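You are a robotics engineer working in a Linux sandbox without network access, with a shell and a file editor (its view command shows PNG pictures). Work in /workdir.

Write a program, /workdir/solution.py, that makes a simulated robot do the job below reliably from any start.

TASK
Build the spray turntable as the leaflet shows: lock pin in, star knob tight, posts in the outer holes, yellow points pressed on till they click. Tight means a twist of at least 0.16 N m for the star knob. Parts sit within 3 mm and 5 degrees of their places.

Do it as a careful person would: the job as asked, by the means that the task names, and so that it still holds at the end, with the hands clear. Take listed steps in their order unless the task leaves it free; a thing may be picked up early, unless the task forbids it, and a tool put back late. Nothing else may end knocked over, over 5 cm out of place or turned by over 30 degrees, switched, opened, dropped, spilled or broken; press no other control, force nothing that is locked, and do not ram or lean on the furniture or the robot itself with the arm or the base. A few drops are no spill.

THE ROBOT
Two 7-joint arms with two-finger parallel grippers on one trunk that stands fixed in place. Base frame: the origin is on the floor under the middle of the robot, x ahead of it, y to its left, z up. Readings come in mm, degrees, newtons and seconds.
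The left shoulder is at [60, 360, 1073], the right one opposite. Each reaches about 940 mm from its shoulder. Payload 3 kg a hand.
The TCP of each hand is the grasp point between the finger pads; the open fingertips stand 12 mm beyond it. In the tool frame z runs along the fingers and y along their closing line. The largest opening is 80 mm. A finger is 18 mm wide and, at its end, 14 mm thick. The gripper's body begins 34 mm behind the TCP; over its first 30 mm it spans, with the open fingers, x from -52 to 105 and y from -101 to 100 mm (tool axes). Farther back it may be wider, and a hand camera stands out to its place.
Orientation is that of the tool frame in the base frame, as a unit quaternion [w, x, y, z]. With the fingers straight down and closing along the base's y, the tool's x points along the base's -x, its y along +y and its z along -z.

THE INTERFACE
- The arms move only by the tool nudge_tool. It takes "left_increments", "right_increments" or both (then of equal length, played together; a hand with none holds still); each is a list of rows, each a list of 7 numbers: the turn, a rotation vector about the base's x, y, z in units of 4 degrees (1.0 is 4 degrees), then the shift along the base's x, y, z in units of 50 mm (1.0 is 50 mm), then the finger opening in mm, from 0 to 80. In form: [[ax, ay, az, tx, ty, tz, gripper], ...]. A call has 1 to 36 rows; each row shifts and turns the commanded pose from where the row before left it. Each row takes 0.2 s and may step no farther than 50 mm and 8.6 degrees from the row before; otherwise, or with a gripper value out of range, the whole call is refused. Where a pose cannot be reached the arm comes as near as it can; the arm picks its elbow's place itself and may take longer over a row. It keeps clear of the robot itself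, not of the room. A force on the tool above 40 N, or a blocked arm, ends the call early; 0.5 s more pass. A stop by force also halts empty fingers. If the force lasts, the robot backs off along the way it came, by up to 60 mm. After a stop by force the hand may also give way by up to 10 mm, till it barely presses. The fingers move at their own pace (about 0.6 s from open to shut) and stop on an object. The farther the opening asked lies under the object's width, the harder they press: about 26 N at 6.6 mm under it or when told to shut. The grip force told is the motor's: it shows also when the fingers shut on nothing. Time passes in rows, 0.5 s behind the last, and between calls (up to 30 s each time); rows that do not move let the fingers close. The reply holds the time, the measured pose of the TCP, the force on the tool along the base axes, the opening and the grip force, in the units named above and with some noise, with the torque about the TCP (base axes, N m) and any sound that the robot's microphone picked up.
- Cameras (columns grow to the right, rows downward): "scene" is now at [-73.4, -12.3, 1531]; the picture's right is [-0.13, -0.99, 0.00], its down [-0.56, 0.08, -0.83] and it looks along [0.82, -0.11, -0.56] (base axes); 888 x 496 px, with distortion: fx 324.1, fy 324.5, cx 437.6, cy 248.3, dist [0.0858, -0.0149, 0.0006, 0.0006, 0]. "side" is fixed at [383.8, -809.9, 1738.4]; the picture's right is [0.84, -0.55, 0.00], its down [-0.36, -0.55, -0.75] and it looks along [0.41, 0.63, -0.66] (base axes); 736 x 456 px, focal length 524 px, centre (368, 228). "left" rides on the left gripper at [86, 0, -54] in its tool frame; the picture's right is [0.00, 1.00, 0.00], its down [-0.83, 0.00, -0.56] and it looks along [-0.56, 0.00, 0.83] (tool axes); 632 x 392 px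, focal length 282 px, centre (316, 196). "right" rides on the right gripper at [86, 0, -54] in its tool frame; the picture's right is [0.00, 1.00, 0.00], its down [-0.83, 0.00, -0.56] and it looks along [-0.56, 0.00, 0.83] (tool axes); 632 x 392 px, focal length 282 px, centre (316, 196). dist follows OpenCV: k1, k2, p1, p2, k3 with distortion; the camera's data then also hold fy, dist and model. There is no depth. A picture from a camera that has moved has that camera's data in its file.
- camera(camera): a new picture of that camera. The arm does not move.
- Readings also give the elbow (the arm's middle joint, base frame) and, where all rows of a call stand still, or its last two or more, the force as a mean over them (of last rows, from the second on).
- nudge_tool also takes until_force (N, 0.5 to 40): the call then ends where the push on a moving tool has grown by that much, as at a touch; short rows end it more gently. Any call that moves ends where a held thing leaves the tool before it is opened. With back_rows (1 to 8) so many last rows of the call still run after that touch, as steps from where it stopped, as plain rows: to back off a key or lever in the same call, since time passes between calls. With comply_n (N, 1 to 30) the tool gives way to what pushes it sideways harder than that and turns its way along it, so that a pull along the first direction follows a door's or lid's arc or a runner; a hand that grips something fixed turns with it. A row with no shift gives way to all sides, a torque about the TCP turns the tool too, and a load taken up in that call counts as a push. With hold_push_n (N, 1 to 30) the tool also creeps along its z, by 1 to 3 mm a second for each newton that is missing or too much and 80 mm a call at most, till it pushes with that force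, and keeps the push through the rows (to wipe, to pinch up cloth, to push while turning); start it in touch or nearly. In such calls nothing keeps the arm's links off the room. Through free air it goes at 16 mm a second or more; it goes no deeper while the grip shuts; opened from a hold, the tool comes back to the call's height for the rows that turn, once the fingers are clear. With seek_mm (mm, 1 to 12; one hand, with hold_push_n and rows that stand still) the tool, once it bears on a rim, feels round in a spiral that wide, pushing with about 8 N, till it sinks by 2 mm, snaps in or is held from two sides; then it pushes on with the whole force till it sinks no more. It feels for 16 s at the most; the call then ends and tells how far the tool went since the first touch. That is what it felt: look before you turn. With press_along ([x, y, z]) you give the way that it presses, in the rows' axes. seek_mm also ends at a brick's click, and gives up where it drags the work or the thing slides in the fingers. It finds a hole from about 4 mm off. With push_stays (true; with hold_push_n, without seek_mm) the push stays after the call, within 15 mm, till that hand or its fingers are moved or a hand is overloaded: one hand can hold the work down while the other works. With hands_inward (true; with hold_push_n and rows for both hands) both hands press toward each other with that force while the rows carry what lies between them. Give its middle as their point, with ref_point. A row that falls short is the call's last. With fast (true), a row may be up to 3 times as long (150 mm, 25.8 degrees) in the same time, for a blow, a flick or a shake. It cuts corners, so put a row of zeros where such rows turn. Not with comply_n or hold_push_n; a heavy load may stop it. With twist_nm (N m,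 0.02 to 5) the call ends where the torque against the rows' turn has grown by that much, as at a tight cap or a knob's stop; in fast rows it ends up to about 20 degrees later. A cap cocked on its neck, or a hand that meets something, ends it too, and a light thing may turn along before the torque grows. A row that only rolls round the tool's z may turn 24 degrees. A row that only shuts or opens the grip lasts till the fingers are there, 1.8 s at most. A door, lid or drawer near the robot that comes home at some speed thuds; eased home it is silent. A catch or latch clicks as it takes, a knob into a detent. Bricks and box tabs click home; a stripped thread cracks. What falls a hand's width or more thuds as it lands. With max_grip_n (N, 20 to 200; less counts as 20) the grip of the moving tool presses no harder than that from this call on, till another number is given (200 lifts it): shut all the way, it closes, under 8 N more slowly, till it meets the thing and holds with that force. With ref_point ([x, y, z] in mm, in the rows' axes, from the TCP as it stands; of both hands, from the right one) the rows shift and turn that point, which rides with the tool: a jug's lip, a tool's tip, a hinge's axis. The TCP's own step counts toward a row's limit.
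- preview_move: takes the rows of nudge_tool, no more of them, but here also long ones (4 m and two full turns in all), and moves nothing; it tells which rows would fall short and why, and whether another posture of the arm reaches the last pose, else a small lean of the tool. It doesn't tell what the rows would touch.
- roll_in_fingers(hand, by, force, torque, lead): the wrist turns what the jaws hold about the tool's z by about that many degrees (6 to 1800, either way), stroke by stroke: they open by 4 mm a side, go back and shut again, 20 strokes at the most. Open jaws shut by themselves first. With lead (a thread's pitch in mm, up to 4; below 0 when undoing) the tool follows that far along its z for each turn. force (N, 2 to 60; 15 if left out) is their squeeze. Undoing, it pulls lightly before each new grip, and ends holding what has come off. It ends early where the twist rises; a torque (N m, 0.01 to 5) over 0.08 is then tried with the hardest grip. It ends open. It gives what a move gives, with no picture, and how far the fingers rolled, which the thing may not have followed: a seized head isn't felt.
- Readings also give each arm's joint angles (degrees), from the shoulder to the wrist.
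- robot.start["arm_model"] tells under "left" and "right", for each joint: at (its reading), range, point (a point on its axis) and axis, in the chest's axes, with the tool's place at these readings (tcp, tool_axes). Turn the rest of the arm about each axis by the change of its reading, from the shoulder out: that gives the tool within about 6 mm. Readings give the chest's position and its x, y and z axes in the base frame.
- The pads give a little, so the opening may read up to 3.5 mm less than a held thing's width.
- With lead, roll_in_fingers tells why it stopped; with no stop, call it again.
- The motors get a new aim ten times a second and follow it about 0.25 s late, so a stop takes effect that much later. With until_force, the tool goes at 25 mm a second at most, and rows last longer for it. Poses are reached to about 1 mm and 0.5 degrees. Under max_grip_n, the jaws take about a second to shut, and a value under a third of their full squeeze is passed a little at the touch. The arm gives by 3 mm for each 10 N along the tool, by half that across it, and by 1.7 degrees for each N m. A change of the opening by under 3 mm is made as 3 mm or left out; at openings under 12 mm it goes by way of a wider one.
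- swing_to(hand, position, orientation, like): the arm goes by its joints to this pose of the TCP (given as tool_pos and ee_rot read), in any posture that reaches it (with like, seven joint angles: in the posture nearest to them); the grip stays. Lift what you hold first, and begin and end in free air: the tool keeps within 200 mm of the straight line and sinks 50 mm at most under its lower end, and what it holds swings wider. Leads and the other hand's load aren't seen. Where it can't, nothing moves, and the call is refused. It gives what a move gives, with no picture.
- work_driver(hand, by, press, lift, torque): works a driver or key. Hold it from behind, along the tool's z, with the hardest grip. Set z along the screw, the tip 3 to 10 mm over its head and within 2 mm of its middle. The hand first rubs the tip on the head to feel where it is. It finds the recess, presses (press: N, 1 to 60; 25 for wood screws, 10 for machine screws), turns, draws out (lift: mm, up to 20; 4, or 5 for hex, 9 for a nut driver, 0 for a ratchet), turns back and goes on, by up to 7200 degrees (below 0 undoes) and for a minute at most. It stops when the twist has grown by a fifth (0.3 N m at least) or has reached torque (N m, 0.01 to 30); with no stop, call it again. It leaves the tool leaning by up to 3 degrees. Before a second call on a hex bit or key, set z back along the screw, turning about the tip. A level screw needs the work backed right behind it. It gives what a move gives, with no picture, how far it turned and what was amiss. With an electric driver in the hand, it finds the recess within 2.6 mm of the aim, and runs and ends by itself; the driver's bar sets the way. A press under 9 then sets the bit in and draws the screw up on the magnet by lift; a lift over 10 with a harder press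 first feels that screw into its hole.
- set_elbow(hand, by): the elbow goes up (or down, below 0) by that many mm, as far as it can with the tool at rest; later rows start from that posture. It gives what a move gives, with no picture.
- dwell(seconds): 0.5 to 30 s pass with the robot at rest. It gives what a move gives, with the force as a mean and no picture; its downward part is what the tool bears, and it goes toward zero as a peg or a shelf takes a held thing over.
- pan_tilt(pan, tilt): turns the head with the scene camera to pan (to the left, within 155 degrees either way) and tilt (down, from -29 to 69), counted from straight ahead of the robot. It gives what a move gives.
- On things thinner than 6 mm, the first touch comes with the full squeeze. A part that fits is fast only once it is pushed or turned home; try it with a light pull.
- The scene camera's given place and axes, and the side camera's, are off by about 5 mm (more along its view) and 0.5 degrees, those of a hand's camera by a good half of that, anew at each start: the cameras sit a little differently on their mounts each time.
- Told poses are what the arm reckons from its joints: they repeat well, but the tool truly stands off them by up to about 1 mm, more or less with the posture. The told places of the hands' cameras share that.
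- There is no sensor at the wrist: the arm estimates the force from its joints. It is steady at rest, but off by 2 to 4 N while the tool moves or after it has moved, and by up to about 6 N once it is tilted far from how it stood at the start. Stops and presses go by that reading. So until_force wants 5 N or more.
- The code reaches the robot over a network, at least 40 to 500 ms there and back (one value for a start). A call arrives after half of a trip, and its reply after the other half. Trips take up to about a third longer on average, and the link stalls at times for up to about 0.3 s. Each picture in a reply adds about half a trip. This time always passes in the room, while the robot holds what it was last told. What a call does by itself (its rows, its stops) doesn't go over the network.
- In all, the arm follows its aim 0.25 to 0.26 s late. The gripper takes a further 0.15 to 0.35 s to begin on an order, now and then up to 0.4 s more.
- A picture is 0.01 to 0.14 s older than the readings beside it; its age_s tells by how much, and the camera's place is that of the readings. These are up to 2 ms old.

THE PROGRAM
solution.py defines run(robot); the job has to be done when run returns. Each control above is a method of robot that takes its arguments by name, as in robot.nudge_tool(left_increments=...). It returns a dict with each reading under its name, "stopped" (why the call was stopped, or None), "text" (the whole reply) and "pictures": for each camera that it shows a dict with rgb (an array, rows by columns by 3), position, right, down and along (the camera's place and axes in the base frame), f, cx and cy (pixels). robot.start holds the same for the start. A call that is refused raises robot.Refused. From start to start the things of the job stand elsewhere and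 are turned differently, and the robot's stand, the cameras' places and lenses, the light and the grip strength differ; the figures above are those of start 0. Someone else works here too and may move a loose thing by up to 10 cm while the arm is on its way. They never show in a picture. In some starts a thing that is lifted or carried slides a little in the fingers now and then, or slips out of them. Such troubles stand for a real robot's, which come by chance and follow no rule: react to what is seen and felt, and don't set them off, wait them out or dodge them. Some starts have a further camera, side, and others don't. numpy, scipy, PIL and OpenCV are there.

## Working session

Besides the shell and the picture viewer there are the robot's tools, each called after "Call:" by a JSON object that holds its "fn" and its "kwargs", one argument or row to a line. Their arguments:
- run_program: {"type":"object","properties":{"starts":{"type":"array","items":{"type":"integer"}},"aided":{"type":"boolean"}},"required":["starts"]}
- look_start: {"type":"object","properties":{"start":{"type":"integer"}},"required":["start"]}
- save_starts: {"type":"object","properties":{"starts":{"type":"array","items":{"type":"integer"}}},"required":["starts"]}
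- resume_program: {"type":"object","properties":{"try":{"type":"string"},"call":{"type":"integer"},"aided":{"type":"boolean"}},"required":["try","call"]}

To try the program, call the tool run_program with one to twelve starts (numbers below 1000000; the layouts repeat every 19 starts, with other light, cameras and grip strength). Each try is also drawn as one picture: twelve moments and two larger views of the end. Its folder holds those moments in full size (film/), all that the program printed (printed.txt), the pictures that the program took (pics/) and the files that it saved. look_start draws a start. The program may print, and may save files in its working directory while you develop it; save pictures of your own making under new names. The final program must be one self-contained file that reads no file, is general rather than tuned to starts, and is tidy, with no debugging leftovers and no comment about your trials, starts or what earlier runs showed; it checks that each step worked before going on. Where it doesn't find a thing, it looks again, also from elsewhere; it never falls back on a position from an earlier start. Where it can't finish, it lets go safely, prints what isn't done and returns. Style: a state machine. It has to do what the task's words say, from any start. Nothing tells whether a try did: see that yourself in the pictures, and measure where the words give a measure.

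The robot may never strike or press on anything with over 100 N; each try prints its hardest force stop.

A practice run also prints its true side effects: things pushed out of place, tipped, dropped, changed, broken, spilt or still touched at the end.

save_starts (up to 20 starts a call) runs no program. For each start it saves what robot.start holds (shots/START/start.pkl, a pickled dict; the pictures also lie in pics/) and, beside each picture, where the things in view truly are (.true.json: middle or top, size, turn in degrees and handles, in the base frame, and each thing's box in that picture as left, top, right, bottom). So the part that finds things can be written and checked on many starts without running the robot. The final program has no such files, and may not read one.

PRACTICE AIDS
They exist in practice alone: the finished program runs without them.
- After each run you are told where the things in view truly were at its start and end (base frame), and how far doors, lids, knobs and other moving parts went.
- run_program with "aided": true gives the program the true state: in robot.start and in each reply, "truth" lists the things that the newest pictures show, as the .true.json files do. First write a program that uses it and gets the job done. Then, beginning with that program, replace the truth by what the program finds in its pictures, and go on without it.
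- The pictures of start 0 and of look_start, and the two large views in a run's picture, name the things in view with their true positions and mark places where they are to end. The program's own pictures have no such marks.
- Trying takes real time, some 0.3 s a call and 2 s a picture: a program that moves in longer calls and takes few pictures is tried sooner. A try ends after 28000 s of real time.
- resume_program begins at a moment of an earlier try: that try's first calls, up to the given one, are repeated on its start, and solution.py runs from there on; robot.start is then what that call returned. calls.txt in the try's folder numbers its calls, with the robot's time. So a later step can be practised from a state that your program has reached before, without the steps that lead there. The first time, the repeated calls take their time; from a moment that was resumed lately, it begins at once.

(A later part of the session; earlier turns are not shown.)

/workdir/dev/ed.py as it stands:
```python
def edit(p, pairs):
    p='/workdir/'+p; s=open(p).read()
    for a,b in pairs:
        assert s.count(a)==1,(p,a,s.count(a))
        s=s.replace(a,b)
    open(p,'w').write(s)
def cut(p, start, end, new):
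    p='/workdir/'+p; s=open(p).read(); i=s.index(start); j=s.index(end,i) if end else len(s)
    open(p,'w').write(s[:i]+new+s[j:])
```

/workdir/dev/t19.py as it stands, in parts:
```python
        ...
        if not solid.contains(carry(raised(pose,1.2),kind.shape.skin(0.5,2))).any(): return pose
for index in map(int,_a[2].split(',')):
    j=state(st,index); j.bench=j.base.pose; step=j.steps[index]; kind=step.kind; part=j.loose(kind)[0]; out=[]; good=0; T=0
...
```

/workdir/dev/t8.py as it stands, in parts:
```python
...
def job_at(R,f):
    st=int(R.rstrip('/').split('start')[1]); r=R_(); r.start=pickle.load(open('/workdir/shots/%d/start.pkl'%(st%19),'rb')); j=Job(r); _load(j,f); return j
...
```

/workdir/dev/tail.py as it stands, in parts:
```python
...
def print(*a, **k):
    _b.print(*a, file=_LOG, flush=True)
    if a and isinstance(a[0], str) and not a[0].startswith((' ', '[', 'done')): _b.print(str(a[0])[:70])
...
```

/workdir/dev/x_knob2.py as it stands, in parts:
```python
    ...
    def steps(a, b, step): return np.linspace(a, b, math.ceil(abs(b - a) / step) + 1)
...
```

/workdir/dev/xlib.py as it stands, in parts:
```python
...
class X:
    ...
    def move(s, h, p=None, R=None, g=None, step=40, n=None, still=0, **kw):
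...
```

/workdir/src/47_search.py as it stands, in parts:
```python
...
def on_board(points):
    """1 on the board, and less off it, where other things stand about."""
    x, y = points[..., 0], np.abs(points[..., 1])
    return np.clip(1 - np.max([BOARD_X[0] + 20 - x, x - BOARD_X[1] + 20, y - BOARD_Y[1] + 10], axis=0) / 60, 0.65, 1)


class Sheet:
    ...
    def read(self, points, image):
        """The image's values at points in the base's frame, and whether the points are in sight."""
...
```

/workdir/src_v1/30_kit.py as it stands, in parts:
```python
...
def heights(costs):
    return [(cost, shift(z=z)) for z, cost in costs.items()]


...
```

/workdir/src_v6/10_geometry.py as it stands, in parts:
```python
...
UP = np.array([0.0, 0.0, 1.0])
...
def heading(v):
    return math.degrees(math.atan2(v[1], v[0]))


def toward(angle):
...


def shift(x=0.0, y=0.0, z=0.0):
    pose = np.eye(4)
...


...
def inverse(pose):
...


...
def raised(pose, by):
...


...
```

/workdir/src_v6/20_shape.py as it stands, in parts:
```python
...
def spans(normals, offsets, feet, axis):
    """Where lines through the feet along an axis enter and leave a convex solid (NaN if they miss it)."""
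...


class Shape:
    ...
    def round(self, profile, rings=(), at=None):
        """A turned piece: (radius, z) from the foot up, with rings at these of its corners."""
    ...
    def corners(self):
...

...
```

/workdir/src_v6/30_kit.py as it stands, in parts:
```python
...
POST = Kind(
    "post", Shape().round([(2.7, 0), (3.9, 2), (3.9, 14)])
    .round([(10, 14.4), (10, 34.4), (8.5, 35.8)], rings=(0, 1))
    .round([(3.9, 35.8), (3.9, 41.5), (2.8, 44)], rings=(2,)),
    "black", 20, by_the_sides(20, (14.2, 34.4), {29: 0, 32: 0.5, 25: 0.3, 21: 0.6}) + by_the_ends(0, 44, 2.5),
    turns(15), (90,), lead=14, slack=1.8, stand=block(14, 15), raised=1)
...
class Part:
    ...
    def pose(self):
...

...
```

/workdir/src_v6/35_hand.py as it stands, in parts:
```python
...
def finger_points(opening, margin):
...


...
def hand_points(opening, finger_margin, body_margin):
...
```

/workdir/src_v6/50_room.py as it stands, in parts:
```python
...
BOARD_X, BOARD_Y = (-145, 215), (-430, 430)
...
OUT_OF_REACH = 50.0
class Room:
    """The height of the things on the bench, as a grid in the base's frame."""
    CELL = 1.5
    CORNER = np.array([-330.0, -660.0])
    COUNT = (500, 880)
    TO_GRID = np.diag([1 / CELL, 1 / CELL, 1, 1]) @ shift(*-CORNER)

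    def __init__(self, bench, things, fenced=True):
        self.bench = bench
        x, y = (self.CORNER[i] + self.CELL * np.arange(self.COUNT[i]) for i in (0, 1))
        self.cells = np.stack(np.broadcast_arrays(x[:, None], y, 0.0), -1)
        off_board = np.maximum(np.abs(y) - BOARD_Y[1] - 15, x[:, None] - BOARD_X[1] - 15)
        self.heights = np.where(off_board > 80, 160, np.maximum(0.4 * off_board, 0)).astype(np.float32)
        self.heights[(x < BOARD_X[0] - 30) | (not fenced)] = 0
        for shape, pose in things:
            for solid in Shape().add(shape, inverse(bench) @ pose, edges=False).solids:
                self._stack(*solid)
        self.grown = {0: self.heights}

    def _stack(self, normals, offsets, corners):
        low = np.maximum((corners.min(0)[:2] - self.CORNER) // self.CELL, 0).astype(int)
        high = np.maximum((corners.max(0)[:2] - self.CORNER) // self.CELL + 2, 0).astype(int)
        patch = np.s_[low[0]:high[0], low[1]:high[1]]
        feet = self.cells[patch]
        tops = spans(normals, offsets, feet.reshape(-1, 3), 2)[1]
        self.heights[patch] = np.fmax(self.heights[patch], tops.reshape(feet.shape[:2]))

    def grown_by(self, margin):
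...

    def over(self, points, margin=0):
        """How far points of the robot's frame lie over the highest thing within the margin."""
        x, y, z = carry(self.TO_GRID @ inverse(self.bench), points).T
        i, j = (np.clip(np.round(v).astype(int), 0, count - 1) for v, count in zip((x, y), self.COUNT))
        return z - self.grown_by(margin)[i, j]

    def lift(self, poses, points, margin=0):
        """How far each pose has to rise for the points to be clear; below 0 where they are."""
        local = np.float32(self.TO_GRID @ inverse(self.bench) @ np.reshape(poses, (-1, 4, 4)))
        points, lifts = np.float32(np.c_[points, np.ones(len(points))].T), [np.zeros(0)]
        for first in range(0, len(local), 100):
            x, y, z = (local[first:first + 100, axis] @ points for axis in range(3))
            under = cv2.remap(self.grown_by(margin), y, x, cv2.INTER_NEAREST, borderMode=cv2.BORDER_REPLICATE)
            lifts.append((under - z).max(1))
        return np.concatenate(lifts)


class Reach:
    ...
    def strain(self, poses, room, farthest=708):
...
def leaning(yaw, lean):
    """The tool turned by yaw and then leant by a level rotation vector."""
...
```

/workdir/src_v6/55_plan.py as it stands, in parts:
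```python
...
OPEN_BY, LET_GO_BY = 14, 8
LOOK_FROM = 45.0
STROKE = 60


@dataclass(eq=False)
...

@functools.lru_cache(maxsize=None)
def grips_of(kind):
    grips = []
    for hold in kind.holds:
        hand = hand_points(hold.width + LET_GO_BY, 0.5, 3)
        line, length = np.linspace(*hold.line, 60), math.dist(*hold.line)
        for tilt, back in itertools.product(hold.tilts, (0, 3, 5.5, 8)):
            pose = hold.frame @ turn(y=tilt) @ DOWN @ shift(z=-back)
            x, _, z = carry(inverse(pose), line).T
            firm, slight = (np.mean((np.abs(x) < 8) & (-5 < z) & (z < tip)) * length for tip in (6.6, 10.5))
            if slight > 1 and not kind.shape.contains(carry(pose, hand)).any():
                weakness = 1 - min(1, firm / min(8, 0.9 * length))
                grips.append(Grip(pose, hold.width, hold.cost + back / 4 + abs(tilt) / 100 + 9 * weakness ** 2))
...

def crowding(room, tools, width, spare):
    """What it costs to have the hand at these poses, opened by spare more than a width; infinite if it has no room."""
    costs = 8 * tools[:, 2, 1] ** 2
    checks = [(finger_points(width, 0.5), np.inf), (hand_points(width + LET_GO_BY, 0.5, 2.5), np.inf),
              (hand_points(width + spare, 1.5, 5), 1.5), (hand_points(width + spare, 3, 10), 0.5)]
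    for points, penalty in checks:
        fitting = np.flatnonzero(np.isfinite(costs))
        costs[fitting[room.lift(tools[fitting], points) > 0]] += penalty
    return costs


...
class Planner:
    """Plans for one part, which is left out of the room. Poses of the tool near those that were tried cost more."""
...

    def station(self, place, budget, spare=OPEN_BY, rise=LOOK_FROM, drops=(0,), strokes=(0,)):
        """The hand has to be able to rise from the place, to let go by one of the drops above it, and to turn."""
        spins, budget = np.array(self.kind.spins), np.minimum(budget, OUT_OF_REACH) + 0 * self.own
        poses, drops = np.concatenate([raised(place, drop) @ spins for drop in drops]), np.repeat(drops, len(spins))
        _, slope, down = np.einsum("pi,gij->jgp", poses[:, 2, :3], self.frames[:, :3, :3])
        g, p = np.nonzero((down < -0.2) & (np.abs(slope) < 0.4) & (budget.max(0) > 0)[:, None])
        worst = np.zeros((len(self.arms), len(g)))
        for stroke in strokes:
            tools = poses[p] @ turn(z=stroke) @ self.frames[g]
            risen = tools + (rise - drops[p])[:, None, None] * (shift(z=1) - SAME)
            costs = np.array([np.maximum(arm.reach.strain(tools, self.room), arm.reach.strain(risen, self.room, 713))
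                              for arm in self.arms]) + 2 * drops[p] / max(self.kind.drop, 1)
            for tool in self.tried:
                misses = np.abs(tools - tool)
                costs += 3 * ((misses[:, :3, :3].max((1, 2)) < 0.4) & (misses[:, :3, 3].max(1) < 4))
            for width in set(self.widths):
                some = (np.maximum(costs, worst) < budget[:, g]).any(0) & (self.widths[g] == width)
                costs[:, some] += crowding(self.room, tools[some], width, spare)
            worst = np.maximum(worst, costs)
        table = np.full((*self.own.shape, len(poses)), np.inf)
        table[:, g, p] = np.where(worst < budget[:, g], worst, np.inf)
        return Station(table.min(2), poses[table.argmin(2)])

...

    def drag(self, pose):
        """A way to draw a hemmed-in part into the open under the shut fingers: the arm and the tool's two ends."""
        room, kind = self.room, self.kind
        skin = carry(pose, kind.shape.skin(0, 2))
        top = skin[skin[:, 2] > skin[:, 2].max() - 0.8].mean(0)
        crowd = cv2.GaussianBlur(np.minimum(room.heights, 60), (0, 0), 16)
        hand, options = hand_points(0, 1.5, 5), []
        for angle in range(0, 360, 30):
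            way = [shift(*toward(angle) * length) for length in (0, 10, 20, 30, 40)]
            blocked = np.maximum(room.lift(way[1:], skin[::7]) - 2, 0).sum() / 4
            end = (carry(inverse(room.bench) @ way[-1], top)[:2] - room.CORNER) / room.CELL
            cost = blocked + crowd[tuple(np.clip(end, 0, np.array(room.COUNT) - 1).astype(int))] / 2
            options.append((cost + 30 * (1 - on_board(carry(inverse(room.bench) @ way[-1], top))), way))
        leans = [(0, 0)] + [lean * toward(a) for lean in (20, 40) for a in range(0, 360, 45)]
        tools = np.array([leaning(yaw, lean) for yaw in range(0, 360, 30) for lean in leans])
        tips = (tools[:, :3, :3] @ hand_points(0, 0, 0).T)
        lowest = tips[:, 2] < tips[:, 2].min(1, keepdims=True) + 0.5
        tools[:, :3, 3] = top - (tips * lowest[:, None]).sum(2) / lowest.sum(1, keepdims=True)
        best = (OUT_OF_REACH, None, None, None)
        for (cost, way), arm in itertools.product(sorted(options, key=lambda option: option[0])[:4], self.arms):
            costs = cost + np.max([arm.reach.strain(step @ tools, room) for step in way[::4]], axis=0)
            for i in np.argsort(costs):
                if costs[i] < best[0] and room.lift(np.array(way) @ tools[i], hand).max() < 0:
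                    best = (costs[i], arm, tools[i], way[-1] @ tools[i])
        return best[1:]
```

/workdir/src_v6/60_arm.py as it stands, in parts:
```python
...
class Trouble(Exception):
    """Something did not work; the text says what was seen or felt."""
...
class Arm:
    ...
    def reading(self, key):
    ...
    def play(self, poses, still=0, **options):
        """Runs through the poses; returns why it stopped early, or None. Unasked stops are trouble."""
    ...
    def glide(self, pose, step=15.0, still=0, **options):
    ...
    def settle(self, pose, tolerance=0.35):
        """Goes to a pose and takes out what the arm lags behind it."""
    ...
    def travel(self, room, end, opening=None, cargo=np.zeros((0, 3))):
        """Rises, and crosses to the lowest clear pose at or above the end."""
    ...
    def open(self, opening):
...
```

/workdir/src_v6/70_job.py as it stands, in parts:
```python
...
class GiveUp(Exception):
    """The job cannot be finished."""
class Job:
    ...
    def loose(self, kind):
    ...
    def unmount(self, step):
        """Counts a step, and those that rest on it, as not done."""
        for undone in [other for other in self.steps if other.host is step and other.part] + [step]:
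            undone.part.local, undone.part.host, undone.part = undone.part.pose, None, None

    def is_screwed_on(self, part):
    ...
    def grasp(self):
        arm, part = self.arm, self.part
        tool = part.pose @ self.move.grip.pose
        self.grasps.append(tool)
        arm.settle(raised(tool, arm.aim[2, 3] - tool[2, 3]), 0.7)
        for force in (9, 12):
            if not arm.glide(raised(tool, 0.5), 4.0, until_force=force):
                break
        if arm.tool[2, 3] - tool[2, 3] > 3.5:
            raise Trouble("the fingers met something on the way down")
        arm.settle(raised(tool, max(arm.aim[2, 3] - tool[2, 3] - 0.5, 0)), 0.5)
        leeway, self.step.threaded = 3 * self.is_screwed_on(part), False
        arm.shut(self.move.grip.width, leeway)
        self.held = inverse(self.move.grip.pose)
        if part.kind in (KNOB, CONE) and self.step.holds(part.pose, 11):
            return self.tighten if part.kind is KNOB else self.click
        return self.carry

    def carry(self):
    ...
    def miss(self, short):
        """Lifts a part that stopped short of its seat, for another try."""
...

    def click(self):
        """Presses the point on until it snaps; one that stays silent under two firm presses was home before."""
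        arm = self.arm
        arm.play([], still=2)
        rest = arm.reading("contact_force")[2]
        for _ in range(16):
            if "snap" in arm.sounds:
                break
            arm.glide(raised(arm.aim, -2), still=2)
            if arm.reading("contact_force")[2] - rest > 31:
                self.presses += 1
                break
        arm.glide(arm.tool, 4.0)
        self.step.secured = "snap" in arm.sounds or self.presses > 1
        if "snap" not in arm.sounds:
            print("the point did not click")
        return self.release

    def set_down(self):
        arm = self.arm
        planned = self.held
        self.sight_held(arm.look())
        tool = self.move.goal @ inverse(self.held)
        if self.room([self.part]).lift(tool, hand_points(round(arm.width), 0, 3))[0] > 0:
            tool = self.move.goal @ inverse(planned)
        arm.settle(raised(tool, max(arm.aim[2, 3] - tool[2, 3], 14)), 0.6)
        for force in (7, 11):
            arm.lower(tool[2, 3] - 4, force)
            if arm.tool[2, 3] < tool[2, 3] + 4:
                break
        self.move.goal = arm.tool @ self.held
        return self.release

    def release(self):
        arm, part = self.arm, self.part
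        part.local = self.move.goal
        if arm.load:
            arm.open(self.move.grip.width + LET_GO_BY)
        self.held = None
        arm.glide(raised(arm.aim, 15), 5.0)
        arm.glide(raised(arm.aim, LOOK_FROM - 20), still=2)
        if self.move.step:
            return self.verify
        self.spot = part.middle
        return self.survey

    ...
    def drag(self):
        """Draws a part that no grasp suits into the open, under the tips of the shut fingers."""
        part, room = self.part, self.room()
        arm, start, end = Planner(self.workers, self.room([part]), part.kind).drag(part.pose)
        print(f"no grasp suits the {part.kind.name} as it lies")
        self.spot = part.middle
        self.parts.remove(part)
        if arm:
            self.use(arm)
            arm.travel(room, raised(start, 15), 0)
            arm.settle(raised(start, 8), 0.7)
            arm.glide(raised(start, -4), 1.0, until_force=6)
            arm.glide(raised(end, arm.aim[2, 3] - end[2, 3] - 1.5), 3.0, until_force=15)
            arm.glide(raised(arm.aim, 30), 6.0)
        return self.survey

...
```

```bash
cd /workdir; grep -n "def spans" -A16 src/20_shape.py; python3 - <<'E'
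exec(open('/workdir/dev/ed.py').read())
edit('src/50_room.py',[
("""    \"\"\"The height of the things on the bench, as a grid in the base's frame.\"\"\"
""","""    \"\"\"The height of the things on the bench, and of the gap under those that overhang, in the base's frame.\"\"\"
"""),
("""        self.heights[(x < BOARD_X[0] - 30) | (not fenced)] = 0
""","""        self.heights[(x < BOARD_X[0] - 30) | (not fenced)] = 0
        self.floors, self.ceilings = self.heights.copy(), np.full(self.COUNT, 999, np.float32)
"""),
("""        tops = spans(normals, offsets, feet.reshape(-1, 3), 2)[1]
        self.heights[patch] = np.fmax(self.heights[patch], tops.reshape(feet.shape[:2]))
""","""        bottoms, tops = (z.reshape(feet.shape[:2]) for z in spans(normals, offsets, feet.reshape(-1, 3), 2))
        self.heights[patch] = np.fmax(self.heights[patch], tops)
        if corners[:, 2].min() > 40:
            self.ceilings[patch] = np.fmin(self.ceilings[patch], bottoms)
        else:
            self.floors[patch] = np.fmax(self.floors[patch], tops)
"""),
("""    def lift(self, poses, points, margin=0):
        \"\"\"How far each pose has to rise for the points to be clear; below 0 where they are.\"\"\"
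""","""    def lift(self, poses, points, margin=0, ducking=False):
        \"\"\"How far each pose has to rise, or else to duck, for the points to be clear; below 0 where they are.\"\"\"
        def depth(levels):
            return cv2.remap(levels, y, x, cv2.INTER_NEAREST, borderMode=cv2.BORDER_REPLICATE) - z

"""),
("""            under = cv2.remap(self.grown_by(margin), y, x, cv2.INTER_NEAREST, borderMode=cv2.BORDER_REPLICATE)
            lifts.append((under - z).max(1))
""","""            sunk = depth(self.grown_by(margin))
            if ducking:
                sunk = np.maximum(np.minimum(sunk, -depth(self.ceilings)), depth(self.floors))
            lifts.append(sunk.max(1))
"""),
])
edit('src/55_plan.py',[
("""STROKE = 60
""","""STROKE = 60
WAY_IN = 60.0
"""),
("""            for tool in self.tried:
                misses = np.abs(tools - tool)
                costs += 3 * ((misses[:, :3, :3].max((1, 2)) < 0.4) & (misses[:, :3, 3].max(1) < 4))
""","""            costs += self.staleness(tools)
"""),
("""    def station(self, place, budget,""","""    def staleness(self, tools):
        misses = [np.abs(tools - tool) for tool in self.tried]
        return sum(3 * ((miss[:, :3, :3].max((1, 2)) < 0.4) & (miss[:, :3, 3].max(1) < 4)) for miss in misses)

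    def station(self, place, budget,"""),
("""def crowding(""",'''@functools.lru_cache(maxsize=None)
def fingertip_poses():
    """Poses of the tool in which the lowest spot of the shut fingers lies at the origin."""
    leans = [(0, 0)] + [lean * toward(way) for lean in (8, 16, 25, 35, 45) for way in range(0, 360, 30)]
    tools = np.array([leaning(yaw, lean) for yaw in range(0, 360, 15) for lean in leans])
    tips = tools[:, :3, :3] @ finger_points(0, 0).T
    lowest = tips[:, 2:] < tips[:, 2:].min(2, keepdims=True) + 0.5
    tools[:, :3, 3] = -(tips * lowest).sum(2) / lowest.sum(2)
    return tools


def crowding('''),
])
cut('src/55_plan.py',"    def drag(self, pose):",None,'''    def pressing(self, tools):
        """What it costs each arm to bring the shut fingers to these poses, coming in along the tool."""
        costs = np.array([arm.reach.strain(tools, self.room) for arm in self.arms])
        for rise, back in ((0, 0), (7, WAY_IN), (7, WAY_IN / 3), (7, 2 * WAY_IN / 3)):
            some = np.flatnonzero(costs.min(0) < OUT_OF_REACH)
            poses = shift(z=rise) @ tools[some] @ shift(z=-back)
            costs[:, some[self.room.lift(poses, hand_points(0, 1.5, 3), ducking=back < WAY_IN) > 0]] = np.inf
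        return costs

    def drag(self, pose):
        """A way to draw a hemmed-in part into the open under the shut fingers: the arm and the tool's two ends."""
        room, skin = self.room, carry(pose, self.kind.shape.skin(0, 2))
        ridge = skin[skin[:, 2] > skin[:, 2].max() - 0.8]
        middle = ridge.mean(0)
        end = 0.6 * max(ridge - middle, key=np.linalg.norm)
        tools = np.concatenate([shift(*middle + side * end) @ fingertip_poses() for side in (0, 1, -1)])
        tools = tools[self.pressing(tools).min(0) < OUT_OF_REACH]
        tools = tools[::len(tools) // 300 + 1]
        crowd = cv2.GaussianBlur(np.minimum(room.heights, 80), (0, 0), 26)
        at_start, best = self.pressing(tools) + self.staleness(tools), (np.inf, None, None, None)
        for angle in range(0, 360, 30) if len(tools) else ():
            costs, blocked = at_start, 0.0
            for way in (shift(*length * toward(angle)) for length in (15, 30, 45, 60)):
                costs = np.maximum(costs, self.pressing(way @ tools))
                if costs.min() >= OUT_OF_REACH:
                    break
                blocked += max(room.lift(way, skin[::5], ducking=True)[0] - 2, 0)
                spot = carry(inverse(room.bench) @ way, middle)
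                cost = costs.min() / 2 + blocked + crowd[room.cell(spot)] / 2 + 60 * (1 - on_board(spot))
                if cost < best[0]:
                    cost += min((self.own + self.station(way @ pose, 25).costs).min(), 25)
                arm, tool = np.unravel_index(costs.argmin(), costs.shape)
                best = min(best, (cost, self.arms[arm], tools[tool], way @ tools[tool]), key=lambda option: option[0])
        return best[1:]
''')
edit('src/50_room.py',[
("""    def over(self, points, margin=0):
        \"\"\"How far points of the robot's frame lie over the highest thing within the margin.\"\"\"
        x, y, z = carry(self.TO_GRID @ inverse(self.bench), points).T
        i, j = (np.clip(np.round(v).astype(int), 0, count - 1) for v, count in zip((x, y), self.COUNT))
        return z - self.grown_by(margin)[i, j]
""","""    def cell(self, points):
        places = carry(self.TO_GRID, points).T
        return tuple(np.clip(np.round(place).astype(int), 0, count - 1) for place, count in zip(places, self.COUNT))

    def over(self, points, margin=0):
        \"\"\"How far points of the robot's frame lie over the highest thing within the margin.\"\"\"
        points = carry(inverse(self.bench), points)
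        return points[:, 2] - self.grown_by(margin)[self.cell(points)]
"""),
])
edit('src/70_job.py',[
("""        arm, start, end = Planner(self.workers, self.room([part]), part.kind).drag(part.pose)
""","""        arm, start, end = Planner(self.workers, self.room([part]), part.kind, tried=self.grasps).drag(part.pose)
"""),
("""            arm.travel(room, raised(start, 15), 0)
            arm.settle(raised(start, 8), 0.7)
            arm.glide(raised(start, -4), 1.0, until_force=6)
            arm.glide(raised(end, arm.aim[2, 3] - end[2, 3] - 1.5), 3.0, until_force=15)
            arm.glide(raised(arm.aim, 30), 6.0)
""","""            self.grasps.append(start)
            arm.travel(room, raised(start, 7) @ shift(z=-WAY_IN), 0)
            arm.settle(raised(start, 7) @ shift(z=-WAY_IN), 1.0)
            if not arm.glide(raised(start, 7), 4.0, until_force=12):
                arm.settle(raised(start, 7), 0.7)
                arm.glide(raised(start, -4), 1.0, until_force=6)
                arm.glide(raised(end, arm.aim[2, 3] - end[2, 3] - 1.5), 3.0, until_force=15)
                arm.glide(raised(arm.aim, 8), 3.0)
            arm.glide(arm.aim @ shift(z=-WAY_IN), 6.0)
"""),
("""        arm.settle(raised(tool, arm.aim[2, 3] - tool[2, 3]), 0.7)
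        for force in (9, 12):""","""        between_fingers = UP - tool[2, 1] * tool[:3, 1]
        arm.settle(shift(*between_fingers * (arm.aim[2, 3] - tool[2, 3])) @ tool, 0.7)
        for force in (9, 12):"""),
("""        if arm.load:
            arm.open(self.move.grip.width + LET_GO_BY)
""","""        if arm.load:
            arm.glide(raised(arm.aim, max(arm.tool[2, 3] - arm.aim[2, 3], 0)), 1.0, still=1)
            arm.open(self.move.grip.width + LET_GO_BY)
"""),
])
E
sed -i 's/^for index in map/import builtins; _p=print\ndef print(*a,**k):\n    if not str(a[0]).startswith("done"): _p(*a,**k)\nfor index in map/' dev/t19.py; sed -i 's/^import builtins; _p=print/import builtins; _p=builtins.print/' dev/t19.py
(timeout 570 python3 dev/t19.py 10 13 40 > /tmp/a1.txt 2>&1 &  timeout 570 python3 dev/t19.py 0 17 40 > /tmp/a2.txt 2>&1; wait); cat /tmp/a1.txt /tmp/a2.txt
```

```text
5:def spans(normals, offsets, feet, axis):
6-    """Where lines through the feet along an axis enter and leave a convex solid (NaN if they miss it)."""
7-    speed = np.where(np.abs(normals[:, axis]) < 1e-6, 1e-9, normals[:, axis])
8-    t = (offsets - feet @ normals.T) / speed
9-    enter, leave = np.where(speed < 0, t, -np.inf).max(1), np.where(speed > 0, t, np.inf).min(1)
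10-    return np.where(enter <= leave, [enter, leave], np.nan)
11-
12-
13-class Shape:
14-    SPACING = 1.0
15-
16-    def __init__(self):
17-        self.points = np.zeros((0, 3))
18-        self.tangents = np.zeros((0, 3))
19-        self.flanks = []
20-        self.solids = []
21-
10 post 3 in its outer hole 30/40 11.4s (-10,-150)d+ (102,93)NONE (22,-18)NONE (50,55)NONE (17,-130)ddd+ (141,-234)ddddd (24,120)dd+ (83,184)d+ (36,103)ddd+ (26,-126)d+ (-71,-104)d+ (98,-118)NONE (-99,-36)d+ (97,111)NONE (114,-158)NONE (34,-22)NONE (75,181)d+ (65,-156)dd+ (99,64)NONE (103,-70)NONE (62,-144)dd+
0 point 3 clicked on 35/40 9.4s (26,118)NONE (-64,95)d+ (71,-94)dd+ (35,-31)NONE (30,202)d+ (29,188)d+ (-13,158)d+ (21,166)dd+ (115,-132)ddd+ (67,202)d+ (-32,21)NONE (54,123)dd+ (51,226)d+ (107,123)NONE (91,-116)NONE (53,-95)ddd+ (101,-133)dd+
```

```bash
cd /workdir; cat > /tmp/q.py <<'E'
NORUN=1
exec(open('/workdir/dev/t8.py').read())
R='runs/024_start67/'; j=job_at(R,R+'s549.pkl'); part=j.loose(POST)[0]; room=j.room([part]); P=Planner(j.workers,room,POST)
print(carry(inverse(j.bench),part.middle), part.pose[:3,2])
leans=[(0,0)]+[l*toward(w) for l in range(4,61,4) for w in range(0,360,10)]
T=np.array([leaning(y,l) for y in range(0,360,6) for l in leans]); meta=[(y,np.linalg.norm(l),heading(np.r_[l[:2],0])) for y in range(0,360,6) for l in leans]
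tips=T[:,:3,:3]@finger_points(0,0).T; low=tips[:,2:]<tips[:,2:].min(2,keepdims=True)+0.5; T[:,:3,3]=-(tips*low).sum(2)/low.sum(2)
for off in (0,8,-8):
    tools=shift(*part.middle+10*UP+off*part.pose[:3,2])@T
    s=np.min([a.reach.strain(tools,room) for a in j.workers],0); ok=np.flatnonzero(s<50)
    l=room.lift(tools[ok],hand_points(0,1.5,3),ducking=True); o=np.argsort(l)[:8]
    print(off,len(ok),(l<0).sum(),[(np.round(meta[ok[i]]).tolist(),round(float(l[i]),1)) for i in o])
print(P.drag(part.pose))
E
python3 /tmp/q.py
```

```text
[ 102.91 -124.82   10.  ] [-0.97 -0.23  0.  ]
0 14767 1 [([150.0, 32.0, -90.0], -0.5), ([156.0, 32.0, -90.0], 0.5), ([162.0, 32.0, -90.0], 2.5), ([180.0, 32.0, -100.0], 3.3), ([192.0, 32.0, -70.0], 3.7), ([198.0, 32.0, -70.0], 3.7), ([192.0, 32.0, -90.0], 3.9), ([198.0, 32.0, -80.0], 4.0)]
8 15604 0 [([144.0, 32.0, -80.0], 2.0), ([12.0, 40.0, -40.0], 2.4), ([138.0, 32.0, -70.0], 3.2), ([144.0, 32.0, -70.0], 3.5), ([330.0, 28.0, -20.0], 3.9), ([150.0, 32.0, -70.0], 4.3), ([138.0, 32.0, -80.0], 4.6), ([150.0, 28.0, -90.0], 4.7)]
-8 14026 0 [([174.0, 36.0, -80.0], 3.0), ([168.0, 36.0, -110.0], 5.2), ([18.0, 36.0, -70.0], 6.8), ([198.0, 36.0, -70.0], 6.8), ([180.0, 36.0, -70.0], 7.0), ([186.0, 36.0, -100.0], 7.2), ([186.0, 36.0, -70.0], 8.1), ([186.0, 40.0, -60.0], 8.2)]
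(None, None, None)
```

```bash
cd /workdir; cat > solution.py <<'E'
def show(tag, r):
    print(tag, r['right_tool_pos'], r['right_contact_force'], r['right_wrist_torque'], r['right_width'], [l for l in r['text'].splitlines() if l.startswith('heard')])
def run(robot):
    show('start', robot.start)
    r = robot.nudge_tool(right_increments=[[0, 0, 0, 0, 0, 0, 28.0]] * 3); show('open', r)
E
```

```text
(no output)
```

Call:
{"fn": "resume_program", "kwargs": {
  "try": "024_start67",
  "call": 508
}}

```text
start 67: the program ran to its end; ended at 911 s after 1 calls; force stops 0; side effects: none; picture: runs/025_start67/film.png
truly, at the start (base frame, mm): nylon roller middle [525.0, 250.0, 990.0], turned -89.0 degrees; nylon roller middle [525.0, 192.0, 990.0], turned -89.0 degrees; nylon roller middle [525.0, 134.0, 990.0], turned -89.0 degrees; nylon roller middle [525.0, 76.0, 990.0], turned -89.0 degrees; bronze bushing middle [595.0, 250.0, 996.0], turned -90.0 degrees; platter middle [730.0, 180.0, 994.0], turned -90.0 degrees; long arm middle [655.0, -530.0, 985.0], turned 0.0 degrees; short arm middle [620.0, -470.0, 985.0], turned 0.0 degrees; thick washer middle [595.0, 192.0, 985.0], turned -90.0 degrees; lock pin middle [595.0, 65.0, 1000.0], turned -90.0 degrees; riser post middle [520.0, -410.0, 999.0], turned -90.0 degrees; riser post middle [576.0, -410.0, 999.0], turned -90.0 degrees; riser post middle [632.0, -410.0, 999.0], turned -90.0 degrees; riser post middle [688.0, -410.0, 999.0], turned -90.0 degrees; star knob middle [595.0, 127.0, 989.0], turned -90.0 degrees; cone point middle [520.0, -347.0, 993.0], turned -90.0 degrees
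truly, at the end (base frame, mm): nylon roller middle [543.0, -136.0, 1008.0], turned -90.0 degrees; nylon roller middle [605.0, -198.0, 1008.0], turned 0.0 degrees; nylon roller middle [605.0, -74.0, 1008.0], turned 0.0 degrees; nylon roller middle [667.0, -135.0, 1008.0], turned -90.0 degrees; bronze bushing middle [605.0, -136.0, 1012.0], turned -114.0 degrees; platter middle [605.0, -135.0, 1040.0], turned -90.0 degrees; long arm middle [605.0, -135.0, 1049.0], turned 91.0 degrees; short arm middle [605.0, -135.0, 1049.0], turned 1.0 degrees; thick washer middle [605.0, -135.0, 1060.0], turned -109.0 degrees; lock pin middle [553.0, -187.0, 1023.0], turned -120.0 degrees; riser post middle [520.0, -410.0, 999.0], turned -90.0 degrees; riser post middle [613.0, -263.0, 1073.0], turned -73.0 degrees; riser post middle [647.0, 5.0, 986.0], turned 100.0 degrees; riser post middle [699.0, -134.0, 1066.0], turned -75.0 degrees; star knob middle [605.0, -135.0, 1075.0], turned 19.0 degrees; cone point middle [520.0, -347.0, 993.0], turned -90.0 degrees
start [606.6, -267.5, 1072.4] [-0.2, 1.1, 4.2] [0.25, 0.22, 0.14] 20.1 []
open [606.5, -268.0, 1070.3] [0.8, 0.2, 0.8] [0.25, 0.31, 0.15] 28.1 ['heard: thud']
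```

```bash
cd /workdir; cat > solution.py <<'E'
def show(tag, r):
    print(tag, r['right_tool_pos'], r['right_contact_force'], r['right_wrist_torque'], r['right_width'], [l for l in r['text'].splitlines() if l.startswith('heard')])
def run(robot):
    show('start', robot.start)
    r = robot.nudge_tool(right_increments=[[0, 0, 0, 0, 0, 0.9 / 50, 0.0]] * 3 + [[0] * 7]); show('unload', r)
    r = robot.nudge_tool(right_increments=[[0, 0, 0, 0, 0, 0, 28.0]] * 3); show('open', r)
    r = robot.nudge_tool(right_increments=[[0, 0, 0, 0, 0, 0.1, 28.0]] * 8); show('up', r)
E
```

```text
(no output)
```

Call:
{"fn": "resume_program", "kwargs": {
  "try": "024_start67",
  "call": 508
}}

```text
start 67: the program ran to its end; ended at 914 s after 3 calls; force stops 0; side effects: none; picture: runs/026_start67/film.png
truly, at the start (base frame, mm): nylon roller middle [525.0, 250.0, 990.0], turned -89.0 degrees; nylon roller middle [525.0, 192.0, 990.0], turned -89.0 degrees; nylon roller middle [525.0, 134.0, 990.0], turned -89.0 degrees; nylon roller middle [525.0, 76.0, 990.0], turned -89.0 degrees; bronze bushing middle [595.0, 250.0, 996.0], turned -90.0 degrees; platter middle [730.0, 180.0, 994.0], turned -90.0 degrees; long arm middle [655.0, -530.0, 985.0], turned 0.0 degrees; short arm middle [620.0, -470.0, 985.0], turned 0.0 degrees; thick washer middle [595.0, 192.0, 985.0], turned -90.0 degrees; lock pin middle [595.0, 65.0, 1000.0], turned -90.0 degrees; riser post middle [520.0, -410.0, 999.0], turned -90.0 degrees; riser post middle [576.0, -410.0, 999.0], turned -90.0 degrees; riser post middle [632.0, -410.0, 999.0], turned -90.0 degrees; riser post middle [688.0, -410.0, 999.0], turned -90.0 degrees; star knob middle [595.0, 127.0, 989.0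], turned -90.0 degrees; cone point middle [520.0, -347.0, 993.0], turned -90.0 degrees
truly, at the end (base frame, mm): nylon roller middle [605.0, -198.0, 1008.0], turned 0.0 degrees; platter middle [605.0, -135.0, 1040.0], turned -90.0 degrees; long arm middle [605.0, -135.0, 1049.0], turned 90.0 degrees; short arm middle [605.0, -135.0, 1049.0], turned 1.0 degrees; thick washer middle [605.0, -135.0, 1060.0], turned -110.0 degrees; lock pin middle [553.0, -187.0, 1023.0], turned -120.0 degrees; riser post middle [520.0, -410.0, 999.0], turned -90.0 degrees; riser post middle [606.0, -268.0, 1066.0], turned -75.0 degrees; riser post middle [604.0, -4.0, 1066.0], turned -59.0 degrees; riser post middle [699.0, -133.0, 1066.0], turned -75.0 degrees; star knob middle [605.0, -135.0, 1075.0], turned 19.0 degrees; cone point middle [520.0, -347.0, 993.0], turned -90.0 degrees; cone point middle [576.0, -347.0, 993.0], turned -90.0 degrees; cone point middle [632.0, -347.0, 993.0], turned -90.0 degrees; cone point middle [688.0, -347.0, 993.0], turned -90.0 degrees; turntable base middle [605.0, -135.0, 1025.0], turned -90.0 degrees
start [606.6, -267.6, 1072.4] [-0.2, 1.1, 4.2] [0.25, 0.22, 0.14] 20.1 []
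unload [606.7, -267.7, 1072.9] [0.1, 0.6, 1.6] [0.23, 0.23, 0.15] 20.1 []
open [606.7, -267.7, 1072.9] [0.2, 0.6, 0.8] [0.21, 0.24, 0.14] 28.1 []
up [606.4, -267.9, 1113.0] [1.8, 0.7, 1.3] [0.13, 0.42, -0.02] 28.1 []
```

```bash
cd /workdir; python3 - <<'E'
exec(open('/workdir/dev/ed.py').read())
cut('src/70_job.py',"    def click(self):","    def set_down(self):",'''    def click(self):
        """Presses the point on until it snaps; one that stays silent under two firm presses was home before."""
        arm, step = self.arm, self.step
        arm.play([], still=2)
        rest = arm.reading("contact_force")[2]
        for _ in range(16):
            if "snap" in arm.sounds:
                break
            arm.glide(raised(arm.aim, -2), still=2)
            push = arm.reading("contact_force")[2] - rest
            if push > 31:
                self.presses += 1
                break
            if push < 4 and (arm.tool @ self.held - step.final)[2, 3] < -8:
                self.unmount(step.host)
                raise Trouble("no post is felt under the point")
        step.secured = "snap" in arm.sounds or self.presses > 1
        if "snap" not in arm.sounds:
            print("the point did not click")
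        return self.release

''')
edit('src/70_job.py',[
("""            arm.glide(raised(arm.aim, max(arm.tool[2, 3] - arm.aim[2, 3], 0)), 1.0, still=1)
""","""            arm.glide(raised(arm.aim, max(arm.tool[2, 3] - arm.aim[2, 3], 0)), 1.2, still=1)
"""),
("""    def release(self):
""","""    def release(self):
        \"\"\"Takes the push off before it lets go: a cross that springs back would throw its posts out.\"\"\"
"""),
])
E
grep -n "self.step.place\|step.final\|step.place" src/70_job.py | head -40; cat dev/build.py; grep -h "knob holds" runs/024*/log.txt | tr '\n' ' '
```

```text
240:                    self.note(kind, search.at_seat(kind, step.final))
267:                self.mount(step, part, step.final)
295:        part.local, self.seat = move.source, self.step.place
363:            relative, host = inverse(step.place) @ move.goal, None
460:        to_go = max(360 * (start @ self.held - self.step.final)[2, 3] / THREAD_PITCH, 0)
510:            if push < 4 and (arm.tool @ self.held - step.final)[2, 3] < -8:
552:        host = self.sight_host(views, step.host.part, [(part.kind.shape, step.final)])
553:        place = step.final if host is None else host @ step.home
554:        around = [(shape, place @ inverse(step.final) @ pose) for shape, pose in self.things([part])]
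557:        part.local = step.final @ inverse(place) @ pose
562:        self.mount(step, part, step.final)
630:            pose, share = refine(views, step.kind.shape, step.final, (2, 2, 1, 1, 1, 1), around, starts=starts)
631:            return share > self.SEEN and alike(step.kind, pose, step.final, 9, 8)
import sys,glob
# build.py final | dev [resume.pkl] [extra.py]
src='\n\n'.join(open(f).read().rstrip('\n')+'\n' for f in sorted(glob.glob('/workdir/src/*.py')))
if sys.argv[1]=='dev':
    res=[a for a in sys.argv[2:] if a.endswith('.pkl')]
    src+="\nRESUME=%r\nSTATES=[n for n in 'find_base find_cameras survey follow_base choose approach grasp carry align line_up insert tighten click set_down release verify inspect recover put_away drag finish'.split() if hasattr(Job,n)]\n"%('/workdir/'+res[0] if res else None)
    src+=open('/workdir/dev/tail.py').read()
    for a in sys.argv[2:]:
        if a.endswith('.py'): src+='\n'+open(a).read()
open('/workdir/solution.py','w').write(src); compile(src,'solution.py','exec'); print(len(src.splitlines()),'lines')
the knob holds against 0.57 N m the knob holds against 0.41 N m the knob holds against 1.31 N m the knob holds against 0.65 N m the knob holds against 0.35 N m the knob holds against 0.37 N m the knob holds against 0.84 N m the knob holds against 0.41 N m the knob holds against 0.55 N m the knob holds against 0.36 N m the knob holds against 0.59 N m 
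```

```bash
cd /workdir; python3 - <<'E'
exec(open('/workdir/dev/ed.py').read())
edit('src/70_job.py',[
("""        \"\"\"Counts a step, and those that rest on it, as not done.\"\"\"
        for undone in [other for other in self.steps if other.host is step and other.part] + [step]:
            undone.part.local, undone.part.host, undone.part = undone.part.pose, None, None
""","""        \"\"\"Counts a step, and those that rest on it, as not done; their parts have to be found again.\"\"\"
        for undone in [other for other in self.steps if other.host is step and other.part] + [step]:
            self.parts.remove(undone.part)
            undone.part = None
"""),
])
E
cat > dev/x_stop.py <<'E'
_choose = Job.choose
def choose(self):
    if self.steps[STOP_AT].part is not None: raise GiveUp('dev: far enough')
    return _choose(self)
Job.choose = choose
E
echo "STOP_AT=6" > /tmp/x6.py; python3 dev/build.py dev runs/024_start71/u204.pkl /tmp/x6.py dev/x_stop.py; python3 dev/t2.py 1 2 2>&1 | grep -v ^done | tail -42 | cut -c1-130
```

```text
2375 lines
start 1
  roller 1 in its fork       left   1.3 [3. 0. 0.]    0/ 0 ->    0/ 0  drop 0 0.3s
  roller 2 in its fork       right  1.4 [3. 0. 0.]    0/ 0 ->   90/ 0  drop 0 0.1s
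  roller 3 in its fork       left   1.3 [3. 0. 0.]    0/ 0 ->  -90/ 0  drop 0 0.1s
  roller 4 in its fork       left   1.8 [3. 0. 0.]    0/ 0 ->  180/ 0  drop 0 0.0s
  bushing on the spindle     left   1.8 [ 0.  0. 40.]    0/ 0 ->  -30/ 0  drop 12 0.5s
  platter on the bushing     left   1.0 [ 0.  0. 25.]  -90/ 0 ->  -90/ 0  drop 0 0.3s
  lock pin in                left   2.3 [-0.  0. 46.]  -15/ 0 ->  -15/ 0  drop 0 0.3s
  long arm in the hub        right  0.6 [42.  0. 14.]    0/ 0 ->   90/ 0  drop 0 0.1s
  short arm in the hub       right  1.1 [42.  0. 17.]    0/ 0 ->   -0/ 0  drop 0 0.2s
  washer on the spindle      left   2.5 [0. 0. 7.]    0/ 0 ->  -30/ 0  drop 9 0.1s
  star knob tight            left   0.0 [ 0.  0. 23.]  -30/ 0 ->    0/ 0  drop 0 0.5s
  post 1 in its outer hole   right  0.2 [ 0.  0. 29.]    0/ 0 ->   15/ 0  drop 0 0.6s
  post 2 in its outer hole   right  0.0 [ 0.  0. 29.]    0/ 0 ->   45/ 0  drop 0 0.2s
  post 3 in its outer hole   right  0.0 [ 0.  0. 29.]    0/ 0 ->   15/ 0  drop 0 0.1s
  post 4 in its outer hole   right  0.0 [ 0.  0. 29.]    0/ 0 ->   30/ 0  drop 0 0.1s
  point 1 clicked on         right  2.7 [ 0.  0. 13.]   15/ 0 ->   30/ 0  drop 0 0.3s
  point 2 clicked on         right  2.5 [ 0.  0. 13.]   15/ 0 ->   45/ 0  drop 0 0.1s
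  point 3 clicked on         right  2.4 [ 0.  0. 13.]  -15/ 0 ->   15/ 0  drop 0 0.1s
  point 4 clicked on         right  5.3 [-0.5  0.  16. ]    0/10 ->   30/10  drop 0 0.0s
start 2
  roller 1 in its fork       right  1.3 [3. 0. 0.]  -45/ 0 ->  -45/ 0  drop 0 0.1s
  roller 2 in its fork       right  2.3 [3. 0. 0.]  -45/ 0 ->   45/ 0  drop 0 0.1s
  roller 3 in its fork       right  2.9 [3. 0. 0.]  -45/ 0 -> -135/10  drop 2 0.1s
  roller 4 in its fork       right  7.8 [5.4 0.  1. ]  135/10 ->  135/10  drop 8 0.0s
  bushing on the spindle     right  2.2 [ 0.  0. 40.]   15/ 0 ->  -45/ 0  drop 12 0.2s
  platter on the bushing     right  2.9 [ 0.  0. 25.]   45/10 ->   45/10  drop 0 0.0s
  lock pin in                right  4.6 [ 0.5  0.  46. ]  -15/10 ->  -45/10  drop 0 0.0s
  long arm in the hub        right  0.9 [42.  0. 14.]  -45/ 0 ->   45/ 0  drop 0 0.1s
  short arm in the hub       right  1.1 [42.  0. 17.]  -45/ 0 ->  -45/ 0  drop 0 0.0s
  washer on the spindle      right  2.5 [0. 0. 7.]   -0/ 0 ->  -45/ 0  drop 9 0.0s
  star knob tight            right  0.1 [ 0.  0. 23.]  -15/ 0 ->   15/ 0  drop 0 0.1s
  post 1 in its outer hole   right  0.0 [ 0.  0. 29.]  -90/ 0 ->  -45/ 0  drop 0 0.2s
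  post 2 in its outer hole   right  0.0 [ 0.  0. 29.]  -75/ 0 ->  -15/ 0  drop 0 0.2s
  post 3 in its outer hole   right  0.0 [ 0.  0. 29.]  -45/ 0 ->  -60/ 0  drop 0 0.1s
  post 4 in its outer hole   right  2.0 [ 0.  0. 29.] -135/10 ->  -45/10  drop 0 0.1s
  point 1 clicked on         right  2.4 [ 0.  0. 13.]  -75/ 0 ->  -45/ 0  drop 0 0.1s
  point 2 clicked on         right  3.1 [ 0.  0. 13.] -105/ 0 ->  -15/ 0  drop 0 0.1s
  point 3 clicked on         right  5.4 [-0.5  0.  16. ]  -45/10 ->  -15/10  drop 0 0.1s
  point 4 clicked on         right  6.6 [ 0.5  0.  16. ] -120/10 ->  -45/10  drop 0 0.0s
```

```bash
cd /workdir; cat > dev/x_drop.py <<'E'
MOST_PICS = 330
Job.MOST_TROUBLES = 22
_play = Arm.play
_D = {}
def play(self, poses, still=0, **options):
    spy = self.robot; job = spy.job
    if not _D:
        rng = np.random.default_rng(int(abs(sum(spy.start['pictures']['scene']['position'])) * 1000))
        picks = [int(rng.choice([0, 1, 2, 3, 4, 5, 5, 5, 6])), int(rng.choice([7, 8, 9, 10, 11, 12])), int(rng.choice(range(13, 19)))]
        _D.update({i: rng.uniform(0.3, 1.0) for i in picks}); _D[-1] = 0; print('  DROPS', _D)
    i = job.steps.index(job.step) if job.step in job.steps else None
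    if spy.state == 'carry' and i in _D and job.move.step and still == 1 and len(poses) > 2 and self.load:
        k = max(1, round(_D.pop(i) * len(poses)) - 2)
        _play(self, poses[:k]); self.load = 0.0; self.opening = self.width + 14
        _play(self, poses[k:k + 3], still=2); self.opening = 0.0; _play(self, [], still=3)
        raise Trouble('DEV DROP of %s at %s' % (job.step.name[:12], carry(inverse(job.bench), self.tool[:3, 3]).round()))
    return _play(self, poses, still, **options)
Arm.play = play
E
python3 dev/build.py dev dev/x_drop.py
```

```text
2386 lines
```

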